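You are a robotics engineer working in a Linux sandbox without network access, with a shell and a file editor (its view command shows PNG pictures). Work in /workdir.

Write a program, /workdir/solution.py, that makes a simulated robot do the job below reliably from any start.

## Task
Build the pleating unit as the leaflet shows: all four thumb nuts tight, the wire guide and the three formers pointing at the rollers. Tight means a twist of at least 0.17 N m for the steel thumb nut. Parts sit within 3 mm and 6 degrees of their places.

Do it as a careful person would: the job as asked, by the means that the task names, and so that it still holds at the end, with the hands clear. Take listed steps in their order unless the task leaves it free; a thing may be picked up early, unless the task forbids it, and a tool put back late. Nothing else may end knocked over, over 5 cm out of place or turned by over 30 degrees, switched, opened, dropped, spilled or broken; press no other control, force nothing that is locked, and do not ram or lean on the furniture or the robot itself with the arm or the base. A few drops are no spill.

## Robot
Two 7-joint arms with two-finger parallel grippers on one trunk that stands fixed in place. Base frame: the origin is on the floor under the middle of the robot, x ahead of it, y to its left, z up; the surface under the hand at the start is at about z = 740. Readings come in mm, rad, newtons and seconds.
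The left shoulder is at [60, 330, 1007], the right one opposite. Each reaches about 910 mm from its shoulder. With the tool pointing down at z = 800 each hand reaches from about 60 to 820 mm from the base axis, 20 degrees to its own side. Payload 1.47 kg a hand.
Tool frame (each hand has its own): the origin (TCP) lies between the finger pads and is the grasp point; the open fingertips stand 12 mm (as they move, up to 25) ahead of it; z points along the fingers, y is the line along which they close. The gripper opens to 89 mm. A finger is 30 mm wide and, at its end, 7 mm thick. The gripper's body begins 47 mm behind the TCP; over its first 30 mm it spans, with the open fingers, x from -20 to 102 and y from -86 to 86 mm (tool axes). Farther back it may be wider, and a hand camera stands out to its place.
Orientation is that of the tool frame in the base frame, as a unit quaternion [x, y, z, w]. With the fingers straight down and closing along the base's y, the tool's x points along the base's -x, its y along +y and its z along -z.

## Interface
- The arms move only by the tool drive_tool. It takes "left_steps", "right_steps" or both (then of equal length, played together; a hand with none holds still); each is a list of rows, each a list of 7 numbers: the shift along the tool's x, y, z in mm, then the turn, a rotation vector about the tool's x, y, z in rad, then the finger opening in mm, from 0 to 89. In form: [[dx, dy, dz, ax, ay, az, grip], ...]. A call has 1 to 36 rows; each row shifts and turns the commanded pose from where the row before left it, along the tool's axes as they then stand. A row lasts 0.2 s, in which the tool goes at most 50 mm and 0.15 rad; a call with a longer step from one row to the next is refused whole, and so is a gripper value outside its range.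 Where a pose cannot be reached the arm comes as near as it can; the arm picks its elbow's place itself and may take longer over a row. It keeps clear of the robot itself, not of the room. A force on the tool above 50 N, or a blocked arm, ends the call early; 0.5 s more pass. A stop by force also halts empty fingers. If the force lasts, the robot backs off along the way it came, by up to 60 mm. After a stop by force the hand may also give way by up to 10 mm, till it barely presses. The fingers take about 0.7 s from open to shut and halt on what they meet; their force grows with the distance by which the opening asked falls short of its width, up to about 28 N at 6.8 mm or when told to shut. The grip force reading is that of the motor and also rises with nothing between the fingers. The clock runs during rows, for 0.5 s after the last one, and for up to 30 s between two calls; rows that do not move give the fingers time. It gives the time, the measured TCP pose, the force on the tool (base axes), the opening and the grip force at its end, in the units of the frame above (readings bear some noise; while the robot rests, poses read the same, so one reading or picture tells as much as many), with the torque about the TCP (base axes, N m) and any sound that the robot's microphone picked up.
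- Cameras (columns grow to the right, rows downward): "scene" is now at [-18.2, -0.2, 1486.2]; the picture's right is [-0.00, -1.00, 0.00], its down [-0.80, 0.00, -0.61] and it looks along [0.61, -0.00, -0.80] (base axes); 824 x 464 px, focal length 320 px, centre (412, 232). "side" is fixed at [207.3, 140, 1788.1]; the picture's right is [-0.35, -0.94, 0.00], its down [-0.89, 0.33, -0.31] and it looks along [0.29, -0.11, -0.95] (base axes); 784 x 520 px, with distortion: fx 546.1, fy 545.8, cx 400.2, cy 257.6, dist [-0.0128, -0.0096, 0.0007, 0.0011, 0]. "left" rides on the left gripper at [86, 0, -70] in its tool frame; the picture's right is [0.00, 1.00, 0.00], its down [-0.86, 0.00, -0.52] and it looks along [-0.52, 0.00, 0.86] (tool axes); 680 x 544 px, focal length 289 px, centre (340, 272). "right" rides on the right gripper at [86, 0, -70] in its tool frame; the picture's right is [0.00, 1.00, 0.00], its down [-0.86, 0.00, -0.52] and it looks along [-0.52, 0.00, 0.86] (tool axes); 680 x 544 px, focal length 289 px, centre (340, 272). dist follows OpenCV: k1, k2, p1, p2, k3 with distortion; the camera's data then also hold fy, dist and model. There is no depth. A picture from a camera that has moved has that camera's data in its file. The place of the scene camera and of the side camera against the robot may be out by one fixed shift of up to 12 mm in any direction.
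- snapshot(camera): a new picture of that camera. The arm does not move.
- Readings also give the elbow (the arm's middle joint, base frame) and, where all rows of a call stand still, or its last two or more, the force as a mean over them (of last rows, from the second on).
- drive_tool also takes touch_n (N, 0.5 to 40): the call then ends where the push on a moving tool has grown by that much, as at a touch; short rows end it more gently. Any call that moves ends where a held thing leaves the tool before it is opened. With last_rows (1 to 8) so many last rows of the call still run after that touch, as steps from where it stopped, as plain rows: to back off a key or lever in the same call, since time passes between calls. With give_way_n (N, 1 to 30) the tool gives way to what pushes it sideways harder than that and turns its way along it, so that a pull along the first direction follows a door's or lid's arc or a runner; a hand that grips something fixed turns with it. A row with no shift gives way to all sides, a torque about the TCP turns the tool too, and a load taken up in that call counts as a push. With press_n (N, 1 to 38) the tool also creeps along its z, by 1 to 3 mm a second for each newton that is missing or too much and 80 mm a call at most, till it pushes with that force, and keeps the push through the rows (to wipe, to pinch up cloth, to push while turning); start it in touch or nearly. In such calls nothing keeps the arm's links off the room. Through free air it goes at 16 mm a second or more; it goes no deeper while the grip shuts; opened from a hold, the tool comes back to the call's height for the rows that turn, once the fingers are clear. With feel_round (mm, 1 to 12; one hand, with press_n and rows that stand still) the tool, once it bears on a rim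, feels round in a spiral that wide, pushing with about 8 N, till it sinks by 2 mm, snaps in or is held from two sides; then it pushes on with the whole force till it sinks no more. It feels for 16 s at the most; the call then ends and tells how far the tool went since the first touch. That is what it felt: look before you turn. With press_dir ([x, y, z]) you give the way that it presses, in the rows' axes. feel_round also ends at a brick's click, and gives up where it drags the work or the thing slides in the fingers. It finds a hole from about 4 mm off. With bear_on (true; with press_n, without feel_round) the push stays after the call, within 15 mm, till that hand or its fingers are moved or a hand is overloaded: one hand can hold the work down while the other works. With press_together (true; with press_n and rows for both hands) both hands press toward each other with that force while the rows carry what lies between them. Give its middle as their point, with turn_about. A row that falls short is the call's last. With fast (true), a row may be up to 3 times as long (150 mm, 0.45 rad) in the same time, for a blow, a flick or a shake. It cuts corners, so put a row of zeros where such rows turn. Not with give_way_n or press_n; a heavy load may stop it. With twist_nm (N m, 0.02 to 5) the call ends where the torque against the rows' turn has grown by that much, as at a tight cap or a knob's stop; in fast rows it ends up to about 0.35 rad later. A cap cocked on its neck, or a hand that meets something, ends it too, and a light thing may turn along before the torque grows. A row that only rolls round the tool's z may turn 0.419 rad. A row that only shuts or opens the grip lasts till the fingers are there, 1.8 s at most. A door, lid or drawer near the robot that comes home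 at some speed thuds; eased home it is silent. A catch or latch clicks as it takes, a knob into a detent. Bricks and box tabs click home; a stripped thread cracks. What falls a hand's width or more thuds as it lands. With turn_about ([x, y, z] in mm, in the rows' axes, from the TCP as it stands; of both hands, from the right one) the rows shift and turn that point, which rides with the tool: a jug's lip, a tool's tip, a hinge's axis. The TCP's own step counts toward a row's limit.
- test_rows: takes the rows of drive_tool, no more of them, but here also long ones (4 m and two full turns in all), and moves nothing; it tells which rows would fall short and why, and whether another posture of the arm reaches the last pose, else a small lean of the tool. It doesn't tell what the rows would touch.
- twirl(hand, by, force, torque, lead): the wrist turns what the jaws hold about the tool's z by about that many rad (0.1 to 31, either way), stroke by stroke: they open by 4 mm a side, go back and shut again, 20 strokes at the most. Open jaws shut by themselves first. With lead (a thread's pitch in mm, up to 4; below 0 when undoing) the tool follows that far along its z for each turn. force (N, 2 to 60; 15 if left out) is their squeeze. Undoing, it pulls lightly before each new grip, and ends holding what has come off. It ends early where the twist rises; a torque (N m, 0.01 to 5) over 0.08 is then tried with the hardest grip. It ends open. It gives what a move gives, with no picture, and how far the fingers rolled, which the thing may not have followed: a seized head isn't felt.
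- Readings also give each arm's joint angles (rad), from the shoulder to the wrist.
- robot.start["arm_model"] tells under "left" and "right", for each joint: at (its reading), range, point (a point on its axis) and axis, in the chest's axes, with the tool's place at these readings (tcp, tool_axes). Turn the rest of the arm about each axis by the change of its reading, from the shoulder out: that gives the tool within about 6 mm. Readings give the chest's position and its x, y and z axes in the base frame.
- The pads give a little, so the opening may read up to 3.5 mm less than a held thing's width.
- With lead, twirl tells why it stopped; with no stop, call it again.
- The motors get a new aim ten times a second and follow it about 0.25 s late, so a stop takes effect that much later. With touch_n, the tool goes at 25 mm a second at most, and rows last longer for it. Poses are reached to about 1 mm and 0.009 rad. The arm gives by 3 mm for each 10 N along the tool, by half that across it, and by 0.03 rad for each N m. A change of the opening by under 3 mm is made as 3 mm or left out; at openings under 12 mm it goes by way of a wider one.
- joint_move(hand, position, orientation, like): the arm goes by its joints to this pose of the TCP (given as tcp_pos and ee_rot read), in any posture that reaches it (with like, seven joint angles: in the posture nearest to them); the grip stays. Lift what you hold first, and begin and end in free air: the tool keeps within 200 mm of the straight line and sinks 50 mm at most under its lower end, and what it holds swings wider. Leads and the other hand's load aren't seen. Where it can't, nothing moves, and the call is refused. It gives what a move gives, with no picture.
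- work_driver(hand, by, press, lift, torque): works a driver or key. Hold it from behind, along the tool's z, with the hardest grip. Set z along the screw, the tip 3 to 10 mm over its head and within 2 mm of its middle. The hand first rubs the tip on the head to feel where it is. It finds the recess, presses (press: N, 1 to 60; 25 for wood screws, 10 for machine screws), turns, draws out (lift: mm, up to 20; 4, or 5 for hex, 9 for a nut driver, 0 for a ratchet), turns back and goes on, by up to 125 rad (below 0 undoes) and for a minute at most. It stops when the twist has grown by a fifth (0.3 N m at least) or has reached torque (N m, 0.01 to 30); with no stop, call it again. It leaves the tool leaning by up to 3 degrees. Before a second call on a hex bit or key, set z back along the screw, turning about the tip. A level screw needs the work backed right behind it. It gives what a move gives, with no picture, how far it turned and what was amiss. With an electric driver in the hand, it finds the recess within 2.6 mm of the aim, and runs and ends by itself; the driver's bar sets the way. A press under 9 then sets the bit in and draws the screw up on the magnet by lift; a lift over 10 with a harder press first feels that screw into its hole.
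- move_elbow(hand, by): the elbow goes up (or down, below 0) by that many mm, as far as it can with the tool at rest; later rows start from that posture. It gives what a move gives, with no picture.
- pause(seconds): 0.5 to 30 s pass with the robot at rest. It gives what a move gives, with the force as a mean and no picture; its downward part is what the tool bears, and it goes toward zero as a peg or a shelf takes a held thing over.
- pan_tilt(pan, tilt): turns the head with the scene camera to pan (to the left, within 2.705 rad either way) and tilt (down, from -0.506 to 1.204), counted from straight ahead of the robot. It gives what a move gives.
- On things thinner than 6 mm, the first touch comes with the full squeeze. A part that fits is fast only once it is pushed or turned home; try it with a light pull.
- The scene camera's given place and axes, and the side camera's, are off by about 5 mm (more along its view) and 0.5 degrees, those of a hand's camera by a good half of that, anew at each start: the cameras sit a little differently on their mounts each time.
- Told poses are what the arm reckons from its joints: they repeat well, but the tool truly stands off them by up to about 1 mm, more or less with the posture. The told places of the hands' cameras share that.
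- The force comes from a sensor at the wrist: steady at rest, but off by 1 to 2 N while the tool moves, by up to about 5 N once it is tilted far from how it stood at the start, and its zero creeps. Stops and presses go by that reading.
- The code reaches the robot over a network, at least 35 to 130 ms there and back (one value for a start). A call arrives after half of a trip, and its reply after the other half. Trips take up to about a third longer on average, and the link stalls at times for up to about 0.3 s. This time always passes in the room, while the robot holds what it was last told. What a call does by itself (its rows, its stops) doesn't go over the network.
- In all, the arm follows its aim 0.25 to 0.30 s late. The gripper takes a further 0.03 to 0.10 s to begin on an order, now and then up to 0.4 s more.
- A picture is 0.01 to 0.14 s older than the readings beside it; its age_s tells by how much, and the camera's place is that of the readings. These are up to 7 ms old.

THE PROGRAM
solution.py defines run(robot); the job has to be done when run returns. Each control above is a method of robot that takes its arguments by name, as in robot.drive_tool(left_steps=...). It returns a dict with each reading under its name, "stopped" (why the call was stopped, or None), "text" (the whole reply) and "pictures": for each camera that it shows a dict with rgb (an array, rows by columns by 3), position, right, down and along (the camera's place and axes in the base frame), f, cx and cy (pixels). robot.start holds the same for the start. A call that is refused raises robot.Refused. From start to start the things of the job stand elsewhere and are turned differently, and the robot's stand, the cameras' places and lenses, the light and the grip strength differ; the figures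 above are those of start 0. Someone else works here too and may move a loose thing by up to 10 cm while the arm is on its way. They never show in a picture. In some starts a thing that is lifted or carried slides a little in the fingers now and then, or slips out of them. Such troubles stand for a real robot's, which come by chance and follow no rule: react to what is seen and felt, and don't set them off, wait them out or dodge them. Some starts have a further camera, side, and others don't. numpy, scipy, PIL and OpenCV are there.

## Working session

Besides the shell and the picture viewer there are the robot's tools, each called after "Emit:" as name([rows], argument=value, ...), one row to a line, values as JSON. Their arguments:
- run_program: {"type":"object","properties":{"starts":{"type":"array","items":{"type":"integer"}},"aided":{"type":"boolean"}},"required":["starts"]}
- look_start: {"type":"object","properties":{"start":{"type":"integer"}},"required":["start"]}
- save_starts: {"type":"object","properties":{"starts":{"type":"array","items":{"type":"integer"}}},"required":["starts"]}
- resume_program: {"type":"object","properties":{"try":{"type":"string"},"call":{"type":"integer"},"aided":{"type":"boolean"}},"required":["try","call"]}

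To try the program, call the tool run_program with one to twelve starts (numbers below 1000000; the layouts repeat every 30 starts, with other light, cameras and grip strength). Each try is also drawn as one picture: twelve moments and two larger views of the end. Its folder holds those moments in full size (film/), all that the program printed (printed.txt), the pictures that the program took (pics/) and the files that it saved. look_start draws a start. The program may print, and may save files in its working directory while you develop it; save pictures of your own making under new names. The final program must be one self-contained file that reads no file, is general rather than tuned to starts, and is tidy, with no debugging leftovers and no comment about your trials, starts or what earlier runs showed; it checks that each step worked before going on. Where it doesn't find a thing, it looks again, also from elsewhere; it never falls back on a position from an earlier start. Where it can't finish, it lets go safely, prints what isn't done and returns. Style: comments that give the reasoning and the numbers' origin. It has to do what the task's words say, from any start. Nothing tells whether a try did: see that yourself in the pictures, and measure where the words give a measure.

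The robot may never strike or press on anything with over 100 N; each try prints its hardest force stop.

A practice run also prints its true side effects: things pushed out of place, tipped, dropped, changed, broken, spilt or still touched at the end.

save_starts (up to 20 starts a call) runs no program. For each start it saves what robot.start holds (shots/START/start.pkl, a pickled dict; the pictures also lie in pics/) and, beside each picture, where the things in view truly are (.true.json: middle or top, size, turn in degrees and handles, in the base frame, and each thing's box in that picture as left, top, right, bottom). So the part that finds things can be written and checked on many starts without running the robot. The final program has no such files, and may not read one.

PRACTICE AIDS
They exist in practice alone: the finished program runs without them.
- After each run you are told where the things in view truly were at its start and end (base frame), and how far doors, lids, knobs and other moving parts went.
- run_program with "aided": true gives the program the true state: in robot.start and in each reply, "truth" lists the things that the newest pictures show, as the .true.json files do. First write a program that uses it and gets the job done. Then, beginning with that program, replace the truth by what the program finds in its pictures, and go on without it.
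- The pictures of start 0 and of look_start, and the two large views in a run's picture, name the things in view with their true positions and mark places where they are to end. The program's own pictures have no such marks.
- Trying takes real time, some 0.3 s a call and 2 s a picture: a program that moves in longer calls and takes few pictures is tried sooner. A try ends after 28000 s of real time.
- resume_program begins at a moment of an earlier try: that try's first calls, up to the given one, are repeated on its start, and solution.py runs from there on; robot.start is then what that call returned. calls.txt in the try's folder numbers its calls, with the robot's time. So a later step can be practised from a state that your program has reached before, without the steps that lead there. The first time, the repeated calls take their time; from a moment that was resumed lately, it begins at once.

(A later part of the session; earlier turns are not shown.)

View /workdir/tmp/a.png

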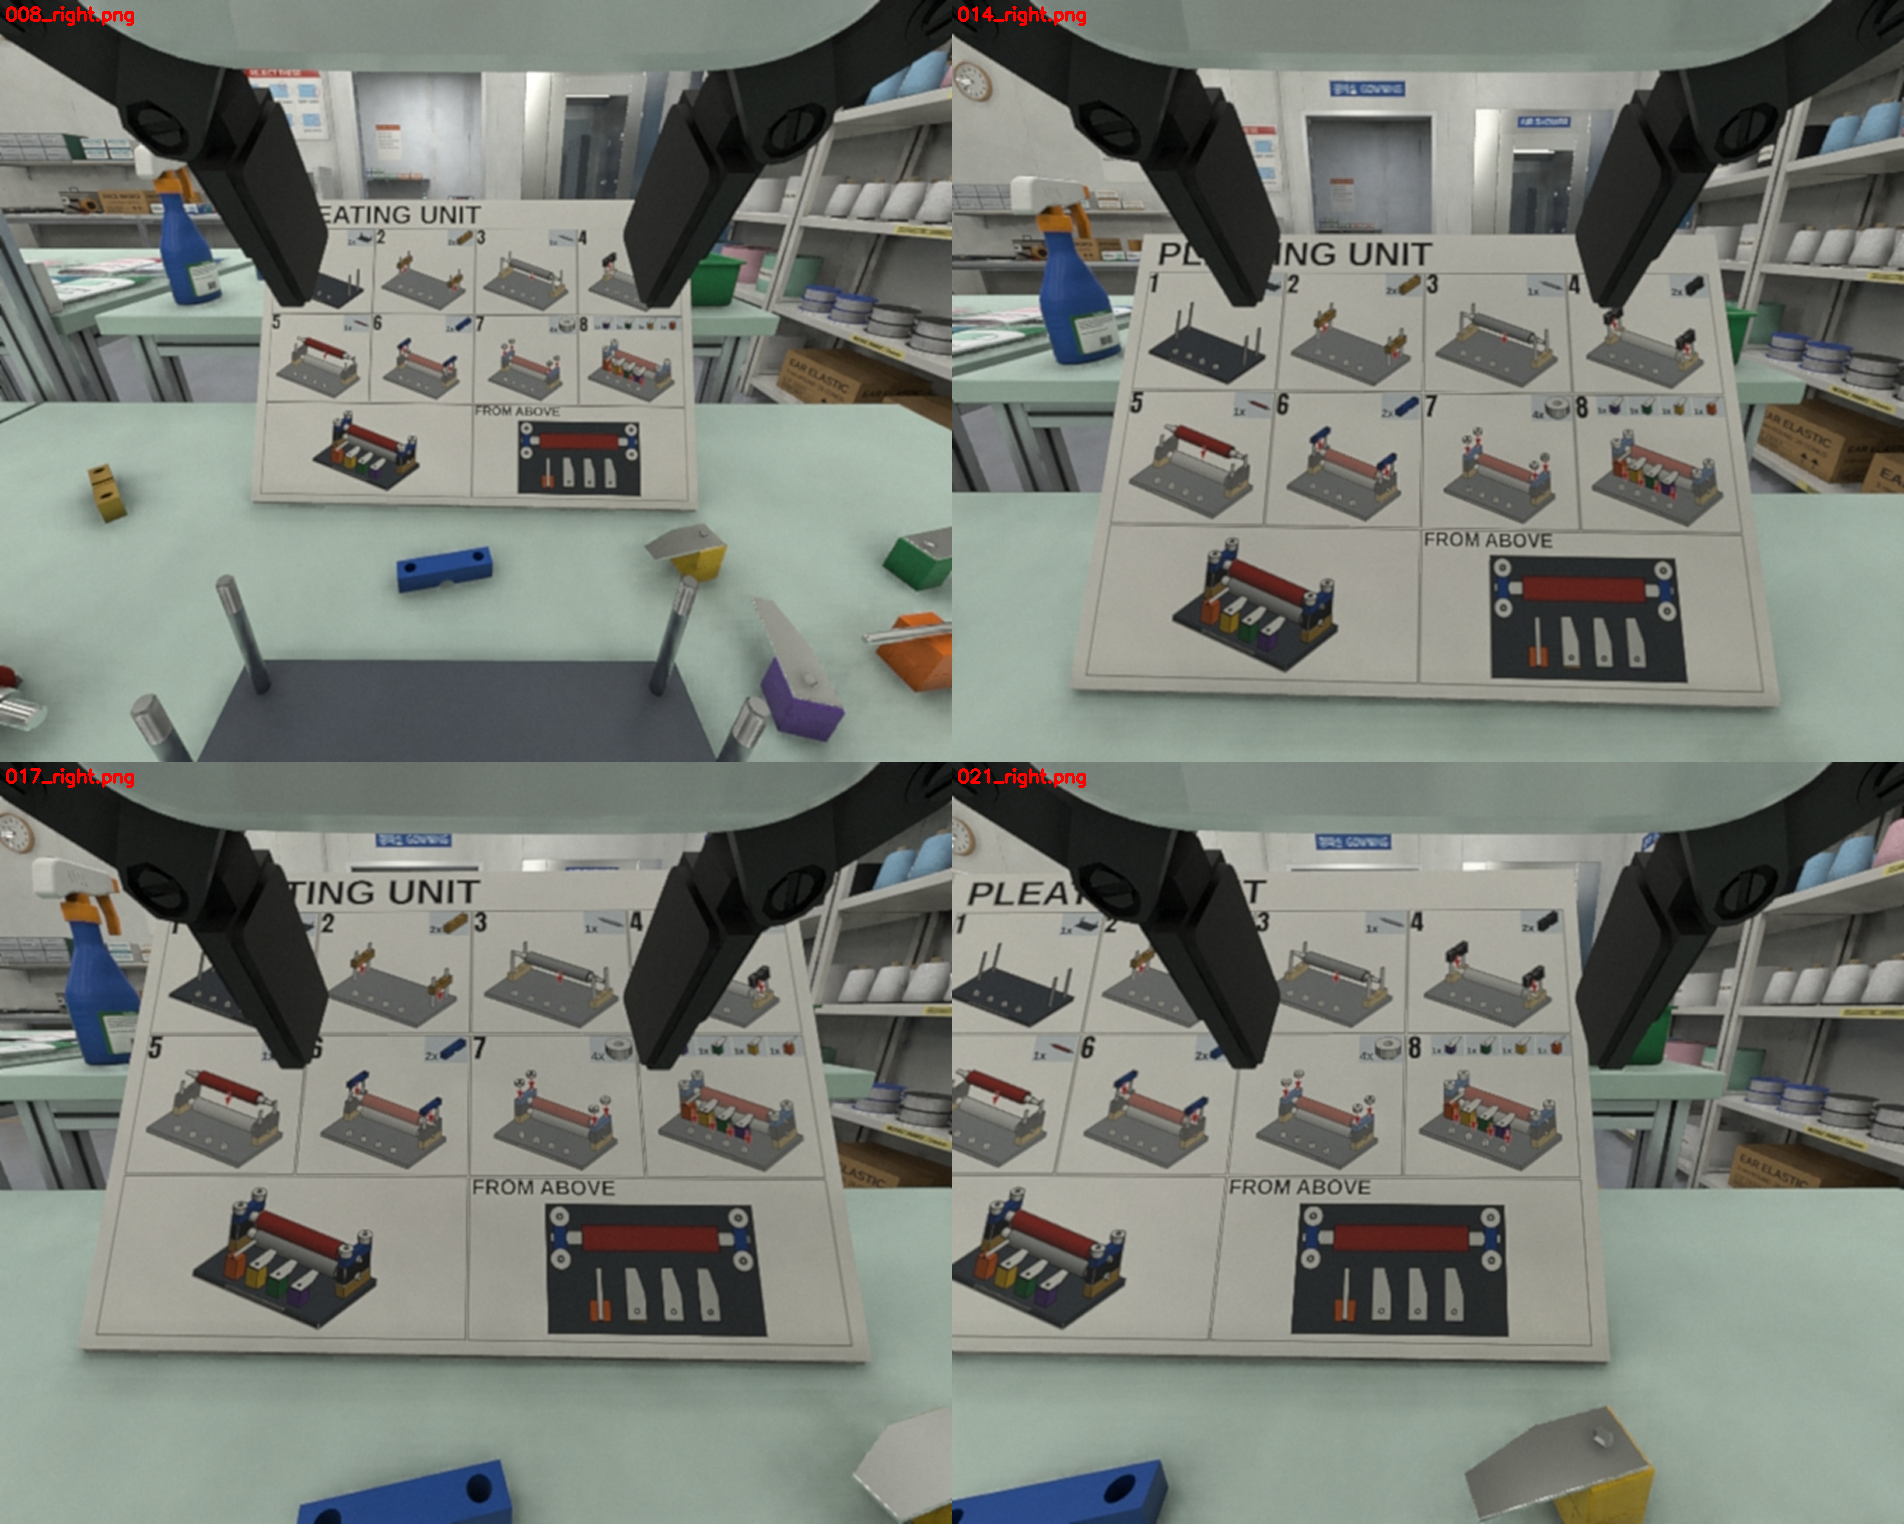

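View /workdir/tmp/b.png

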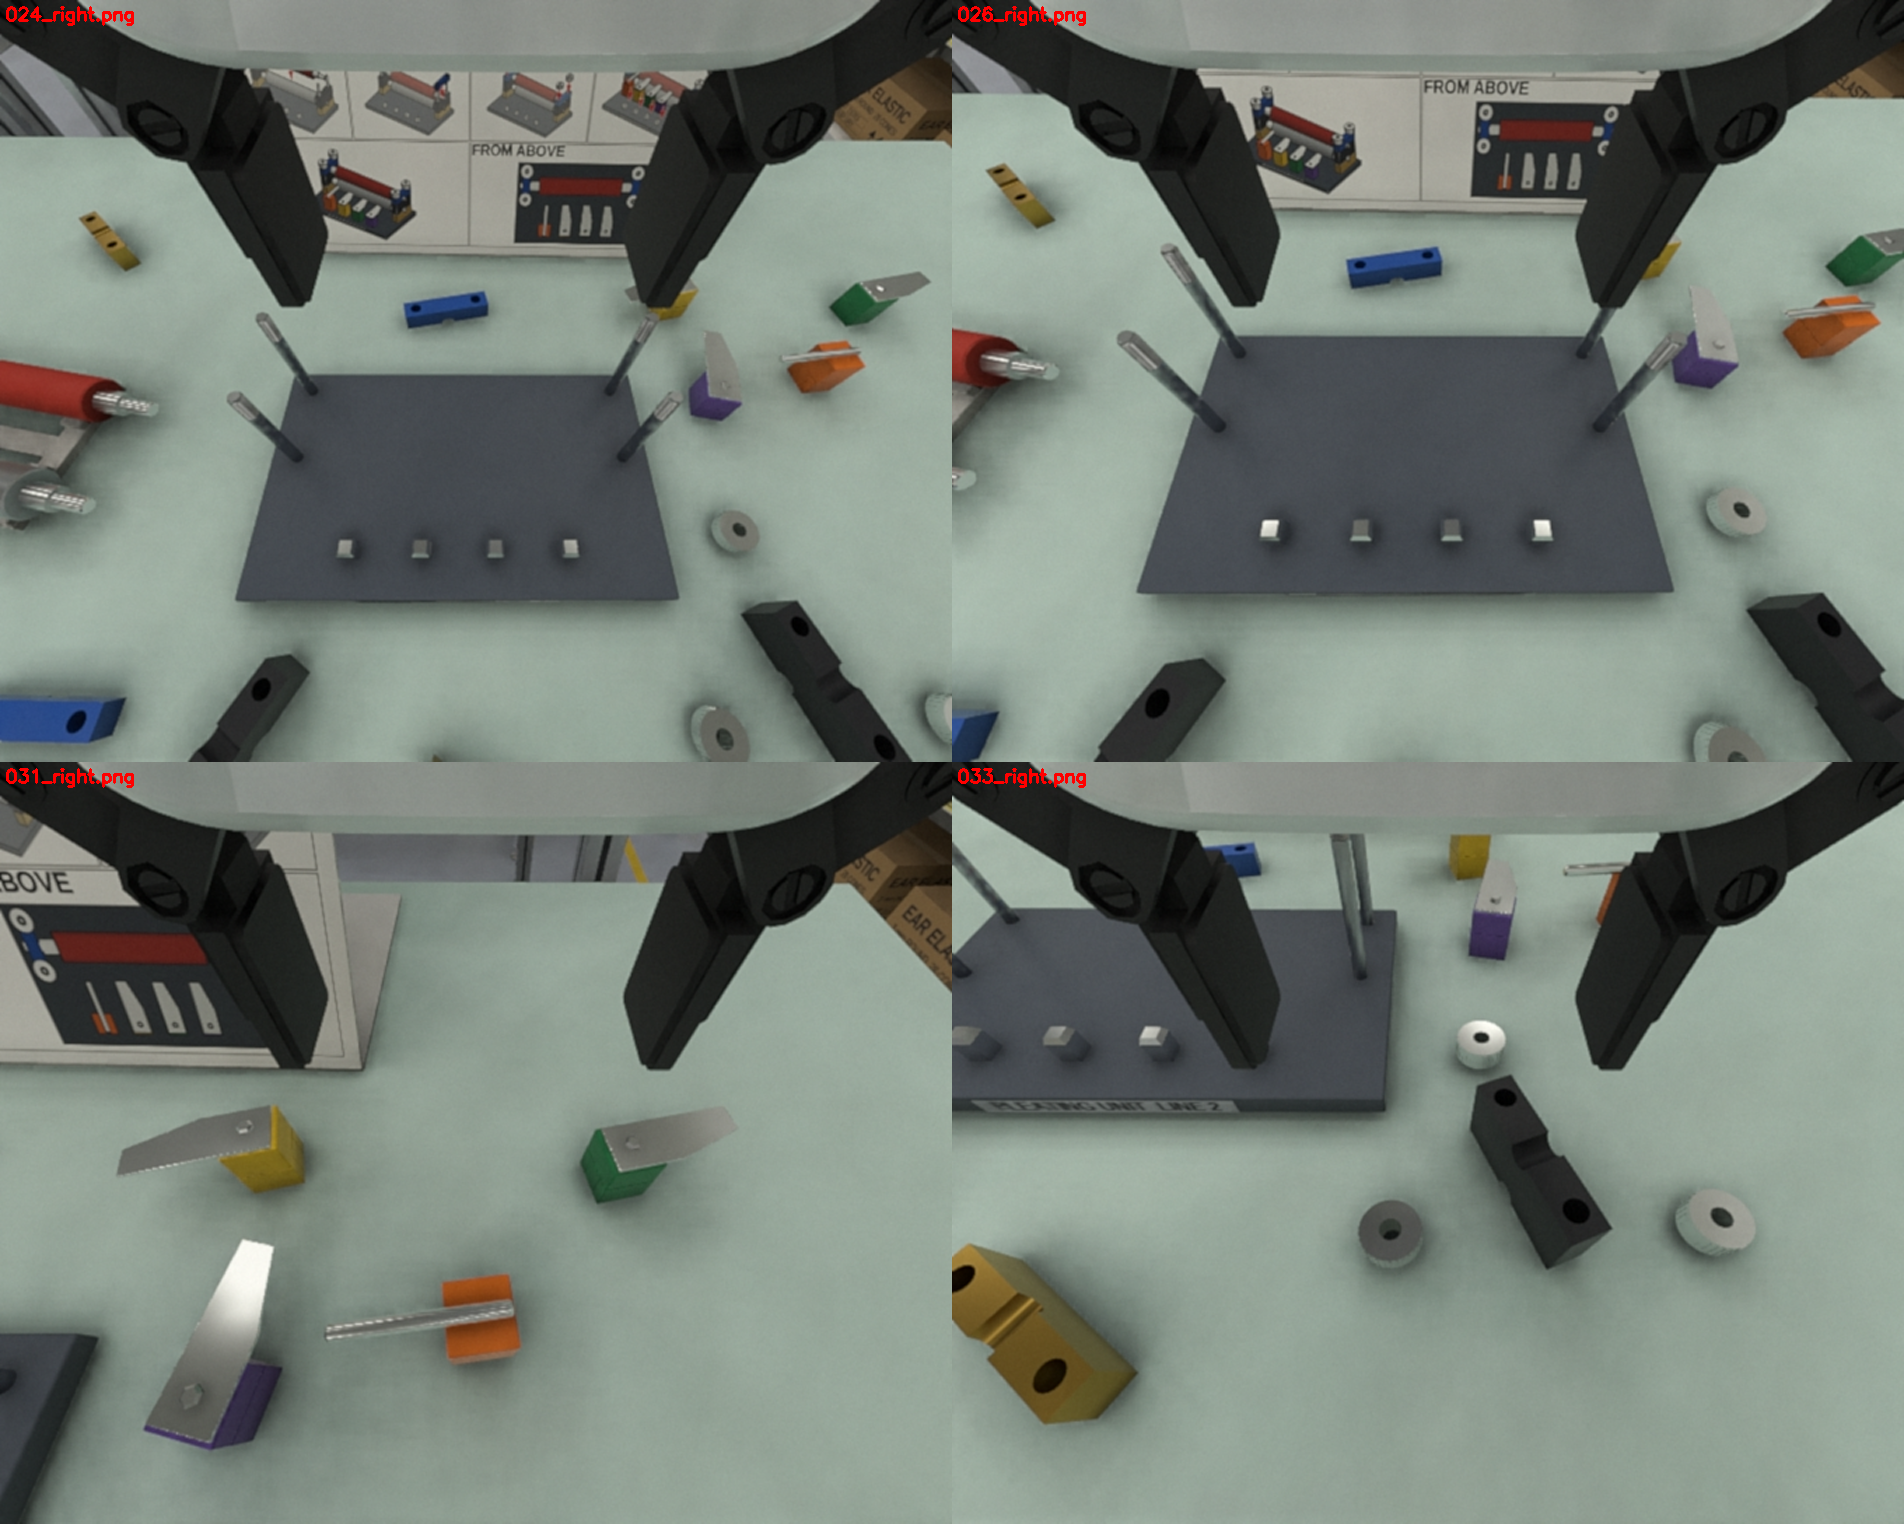

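```bash
cd /workdir; cat > tmp/summ2.py <<'E'
import pickle, json, glob, numpy as np, cv2
from scipy.spatial.transform import Rotation as Rot
np.set_printoptions(suppress=True,precision=2,linewidth=200)
ims=[];fing=[]
for s in range(30):
    d=pickle.load(open(f'shots/{s}/start.pkl','rb'))
    th={}
    for f in glob.glob(f'shots/{s}/pics/*.true.json'):
        for t in json.load(open(f))['things']:
            th[(t['name'],tuple(t['centre']))]=t
    far=[]
    for t in th.values():
        c=np.array(t['centre'][:2]); r=min(np.linalg.norm(c-[60,330]),np.linalg.norm(c-[60,-330]))
        if r>705: far.append((t['name'].replace(' pleat former','').replace(' saddle','S'),int(r),int(t['yaw'])))
    o=[]
    for h in('left','right'):
        R=Rot.from_quat(d[h+'_ee_rot']).as_matrix();p=d['pictures'][h]
        o+=list(R.T@(p['position']-d[h+'_tcp_pos']))
    print(s,np.array(o),far)
    im=cv2.imread(f'shots/{s}/pics/000_side.png')
    ims.append(im)
    fing.append(cv2.imread(f'shots/{s}/pics/000_right.png')[290:490,130:550])
cv2.imwrite('tmp/a.png',np.vstack([np.hstack([cv2.resize(i[0:200,150:560],None,fx=1,fy=1) for i in ims[k:k+5]]) for k in range(0,30,5)]))
cv2.imwrite('tmp/b.png',np.vstack([np.hstack(fing[k:k+4]) for k in range(0,12,4)]))
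E
python3 tmp/summ2.py
```

```text
0 [ 86.     1.   -70.7   85.1   -0.14 -68.9 ] [('blueS', 714, 155), ('green', 707, -150), ('purple', 739, -62)]
1 [ 85.66  -0.36 -70.37  86.46  -1.   -68.87] [('yellow', 706, 27), ('purple', 715, -95)]
2 [ 86.    -0.67 -70.6   87.1   -0.7  -68.6 ] [('blackS', 718, 152), ('orange wire guide', 750, -49), ('yellow', 778, 29), ('purple', 708, -177)]
3 [ 86.3   -0.47 -70.5   87.2   -0.26 -69.2 ] []
4 [ 85.8  -1.  -70.8  87.1  -0.5 -69. ] [('blackS', 730, -3), ('green', 805, -70)]
5 [ 86.66  -0.27 -70.87  86.7    0.7  -69.  ] [('blueS', 718, -165), ('orange wire guide', 855, -114), ('yellow', 724, 73), ('purple', 742, -151)]
6 [ 87.    -0.34 -70.6   86.6    0.97 -69.1 ] [('orange wire guide', 764, -119), ('yellow', 738, -165), ('steel thumb nut', 727, -15)]
7 [ 86.4    0.54 -70.6   85.42   0.31 -69.34] [('red rubber roller', 711, -84), ('blueS', 727, -171), ('yellow', 739, 118), ('purple', 714, -31)]
8 [ 86.36   0.37 -70.67  85.4    0.57 -69.6 ] [('blackS', 737, 162), ('green', 747, -3)]
9 [ 86.9   -0.5  -70.9   87.04   0.7  -68.93] [('goldS', 812, -167), ('blackS', 798, -121), ('red rubber roller', 729, -66), ('purple', 726, 70)]
10 [ 85.56   0.37 -70.87  85.5   -0.85 -68.9 ] [('yellow', 769, 159), ('green', 722, -127)]
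11 [ 86.7   -0.03 -70.5   86.6    1.05 -68.9 ] [('goldS', 828, 142), ('yellow', 748, -105)]
12 [ 85.44  -0.46 -70.43  86.96  -0.8  -68.77] [('blueS', 821, 79), ('yellow', 758, -31)]
13 [ 86.1  -0.3 -70.2  86.6   0.6 -69.5] [('red rubber roller', 721, -93), ('blueS', 753, -17), ('yellow', 714, 129), ('purple', 761, 35)]
14 [ 85.86   0.47 -70.57  85.4   -0.2  -69.3 ] [('blackS', 743, 71), ('yellow', 732, -53), ('green', 832, 34)]
15 [ 86.5   -0.6  -70.6   86.9    0.57 -69.3 ] [('yellow', 740, -78), ('green', 720, -176), ('purple', 757, -91)]
16 [ 86.86   0.13 -70.67  86.4    1.   -69.  ] [('blackS', 724, -162), ('blueS', 759, -126), ('blueS', 780, -8), ('green', 756, 4)]
17 [ 86.24  -0.3  -70.33  86.84  -0.1  -69.33] [('goldS', 725, 148), ('yellow', 724, -128), ('green', 746, 100), ('steel thumb nut', 728, 13)]
18 [ 86.9   -0.2  -70.6   86.3    1.17 -69.2 ] [('goldS', 835, -146), ('blackS', 749, -88)]
19 [ 86.88  -0.07 -70.35  86.1    0.6  -68.8 ] [('yellow', 714, 33), ('purple', 805, -177)]
20 [ 86.5   -0.63 -70.7   86.96   0.17 -69.17] [('goldS', 746, 62)]
21 [ 85.7   -0.8  -70.7   87.1   -0.53 -68.7 ] [('goldS', 776, 136), ('blueS', 739, 12), ('yellow', 726, 14)]
22 [ 85.66   0.1  -70.77  86.4   -0.63 -69.3 ] [('goldS', 728, -88), ('blackS', 760, -177), ('blackS', 775, -166)]
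23 [ 85.84  -0.23 -70.33  86.3   -1.   -69.6 ] [('orange wire guide', 798, -22), ('purple', 720, -8), ('steel thumb nut', 736, -51)]
24 [ 85.6   -0.7  -70.6   86.56  -0.64 -69.37] []
25 [ 86.1    0.47 -70.3   85.34   0.07 -69.33] [('blackS', 806, -99), ('red rubber roller', 724, -73), ('green', 725, 135), ('purple', 758, -65)]
26 [ 85.7   -0.23 -70.5   86.47  -0.72 -68.97] [('goldS', 773, 6), ('orange wire guide', 706, -102), ('yellow', 774, 121), ('purple', 713, -107)]
27 [ 87.24   0.1  -70.43  86.5    1.1  -69.  ] [('goldS', 790, -22), ('red rubber roller', 789, 88), ('purple', 761, -111)]
28 [ 87.    -0.43 -70.5   86.76   1.04 -69.07] [('blackS', 789, -89), ('orange wire guide', 725, 76), ('yellow', 727, -76), ('purple', 731, -93)]
29 [ 85.7   -0.53 -70.4   86.32  -0.83 -69.25] [('orange wire guide', 712, -94)]
```

View /workdir/tmp/a.png

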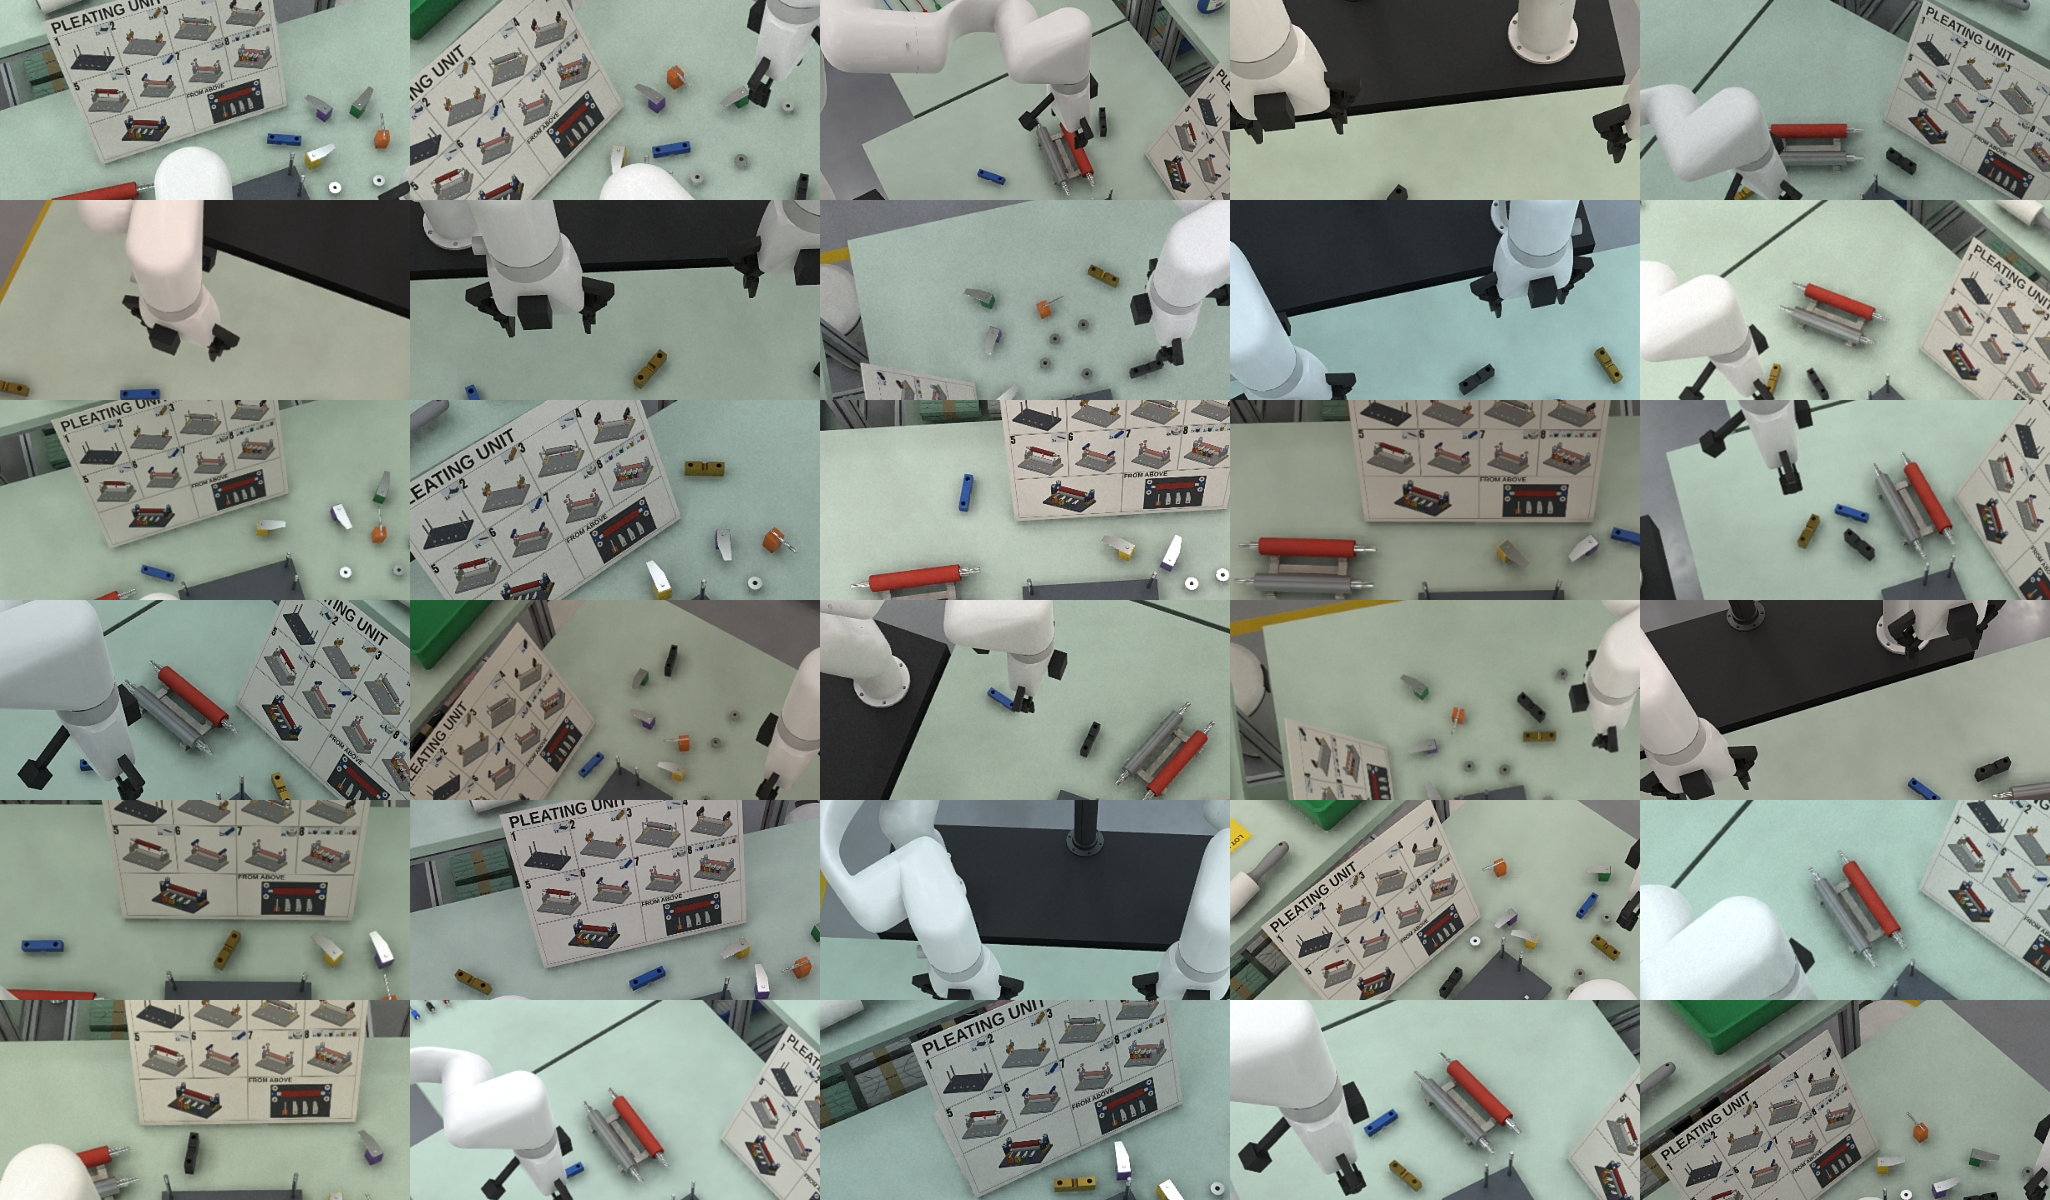

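View /workdir/tmp/b.png

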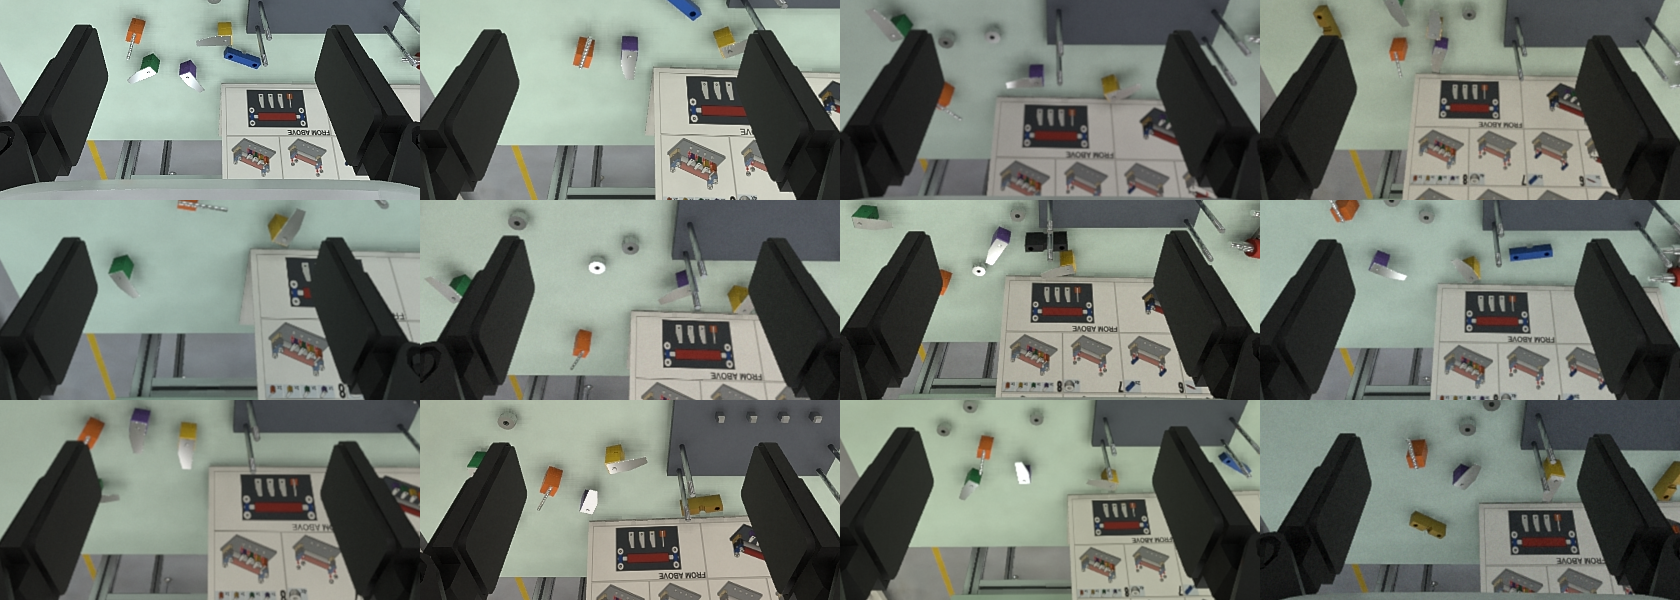

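```bash
cd /workdir; cat > tmp/leaf.py <<'E'
import cv2, numpy as np, pickle, glob
from scipy.spatial.transform import Rotation as Rot
np.set_printoptions(suppress=True,precision=2,linewidth=200)
for f in sorted(glob.glob('runs/004_start21/*.pkl')):
    d=pickle.load(open(f,'rb'))
    for h,p in d['pictures'].items():
        if h in('left','right'):
            R=Rot.from_quat(d[h+'_ee_rot']).as_matrix()
            print(f,R.T@(p['position']-d[h+'_tcp_pos']),(R.T@p['along'])*100,(R.T@p['right'])*100)
im=cv2.imread('runs/004_start21/pics/014_right.png')[::-1,::-1].copy()
src=np.float32([[1144-952,235],[1716-952,236],[1779-952,705],[1074-952,687]])/1.4
H=cv2.getPerspectiveTransform(src,np.float32([[0,0],[420,0],[420,297],[0,297]]))
ref=cv2.warpPerspective(im,H,(420,297))
sift=cv2.SIFT_create(contrastThreshold=0.01)
k0,d0=sift.detectAndCompute(cv2.cvtColor(cv2.resize(ref,None,fx=2,fy=2),6),None)
out=[]
for s in range(30):
    best=None
    for c in('side','scene','left','right'):
        im=cv2.imread(f'shots/{s}/pics/000_{c}.png'); im=cv2.resize(im,None,fx=2,fy=2,interpolation=cv2.INTER_CUBIC)
        k,d=sift.detectAndCompute(cv2.cvtColor(im,6),None)
        m=[a for a,b in cv2.BFMatcher().knnMatch(d0,d,k=2) if a.distance<.8*b.distance]
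        if len(m)<8: continue
        H,inl=cv2.findHomography(np.float32([k[a.trainIdx].pt for a in m]),np.float32([k0[a.queryIdx].pt for a in m]),cv2.RANSAC,4)
        if H is None: continue
        if best is None or inl.sum()>best[0]: best=(inl.sum(),cv2.warpPerspective(im,H,(840,594)),c)
    o=best[1]; o=np.hstack([o[400:590,100:360],o[230:420,630:830]]).copy(); cv2.putText(o,f'{s} {best[2]}',(0,20),0,.6,(0,0,255),2); out.append(o)
out+=[out[0]*0]*2
cv2.imwrite('tmp/a.png',np.vstack([np.hstack(out[k:k+4]) for k in range(0,32,4)]))
E
python3 tmp/leaf.py
```

```text
Traceback (most recent call last):
  File "/workdir/tmp/leaf.py", line 8, in <module>
    R=Rot.from_quat(d[h+'_ee_rot']).as_matrix()
                    ~^^^^^^^^^^^^^
KeyError: 'left_ee_rot'
```

View /workdir/tmp/a.png

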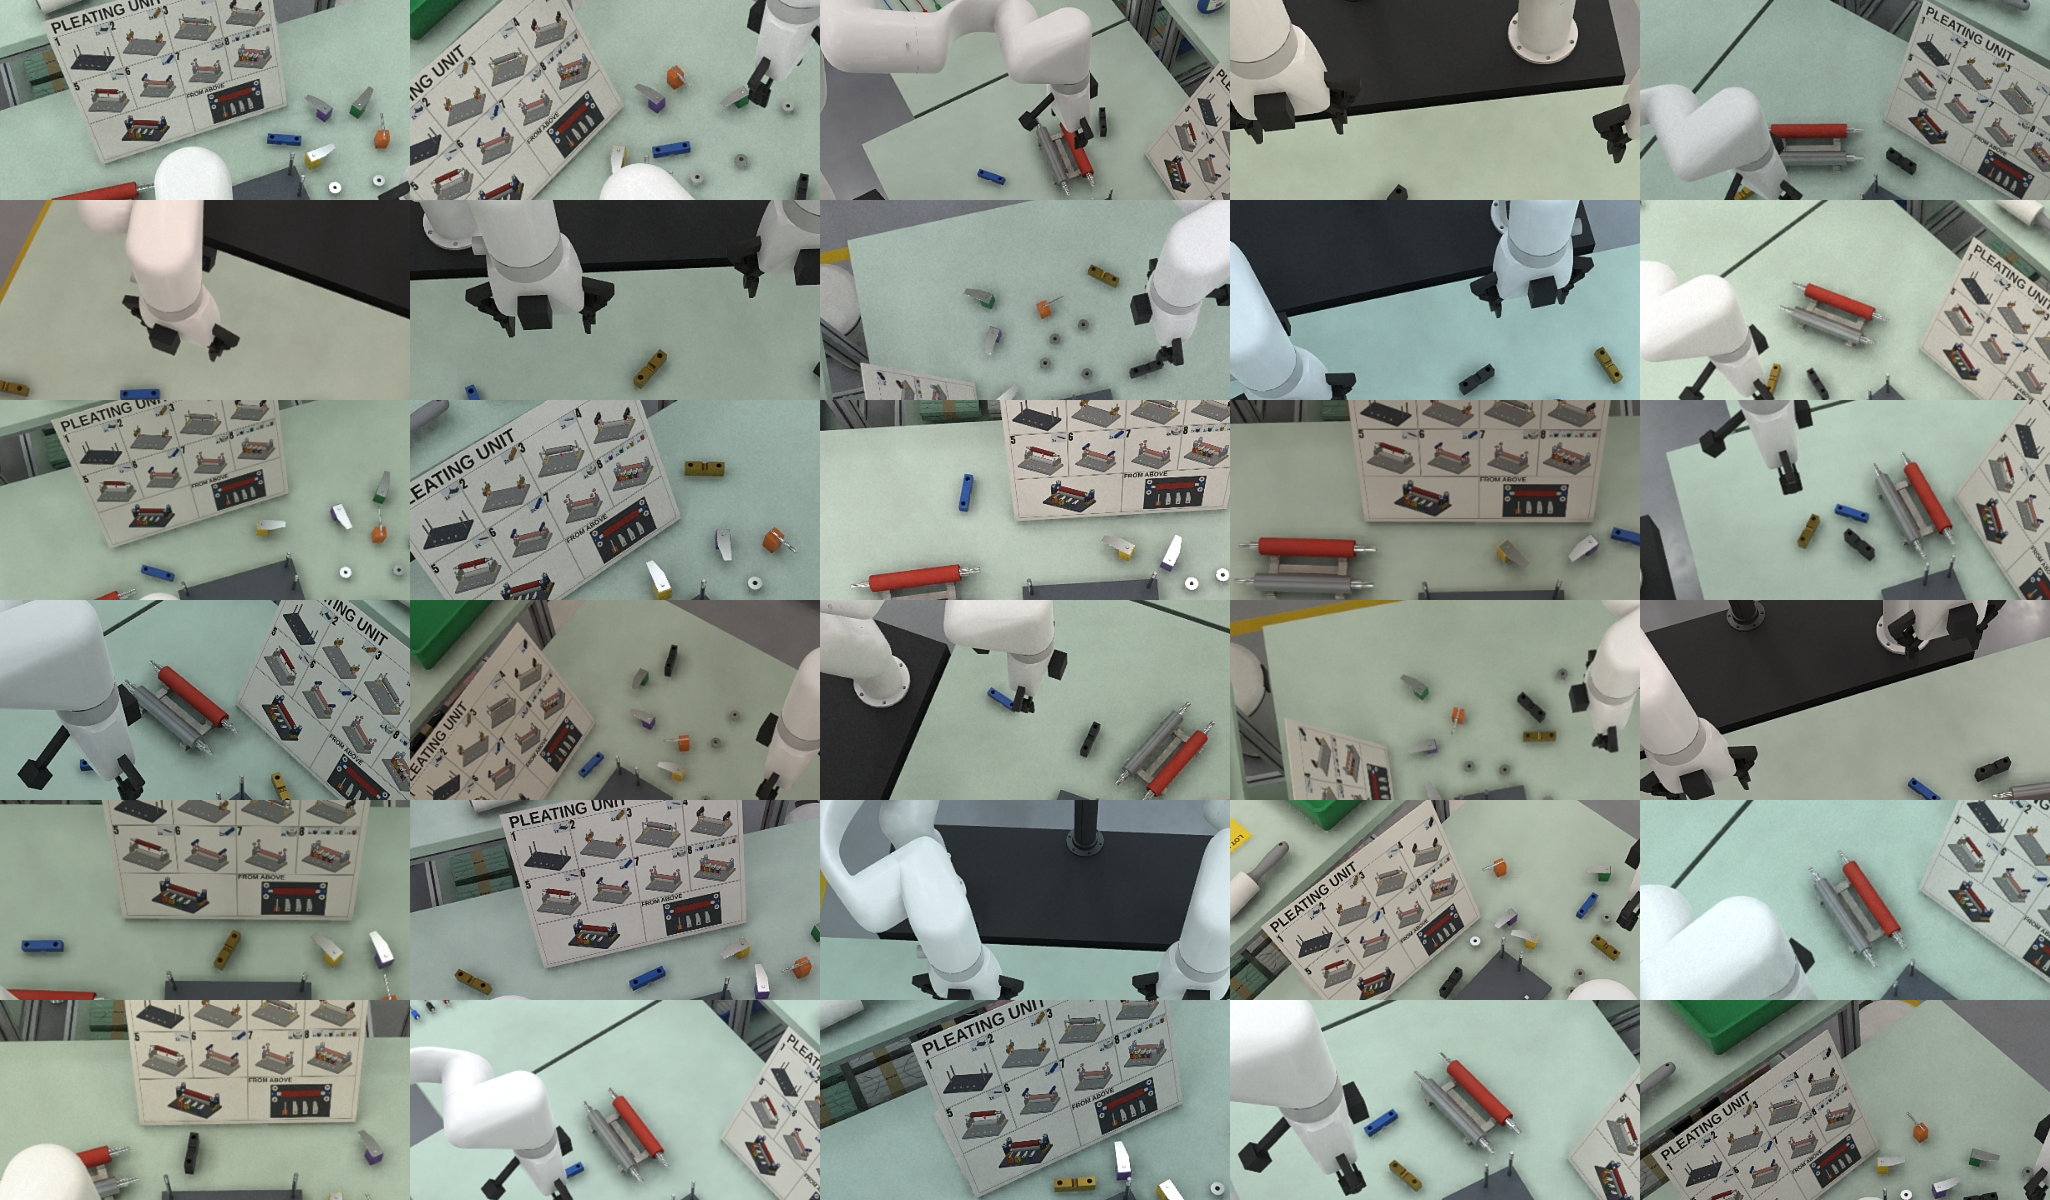

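```bash
cd /workdir; python3 -c "
import pickle
d=pickle.load(open('runs/004_start21/r3.pkl','rb')); print({k:v for k,v in d.items() if k not in('truth','pictures')}); print({k:v for k,v in d['pictures']['right'].items() if k!='rgb'})"
sed -i '4,9d' tmp/leaf.py; python3 tmp/leaf.py
```

```text
{'stopped': None, 'text': 'taken', 'taken': ''}
{'position': array([512.7,  40. , 969.3]), 'right': array([ 0.0022,  1.    , -0.0034]), 'down': array([ 8.563e-01, -1.000e-04,  5.165e-01]), 'along': array([ 0.5165, -0.004 , -0.8563]), 'f': 288.6, 'cx': 340.0, 'cy': 272.0, 'age_s': 0.025}
```

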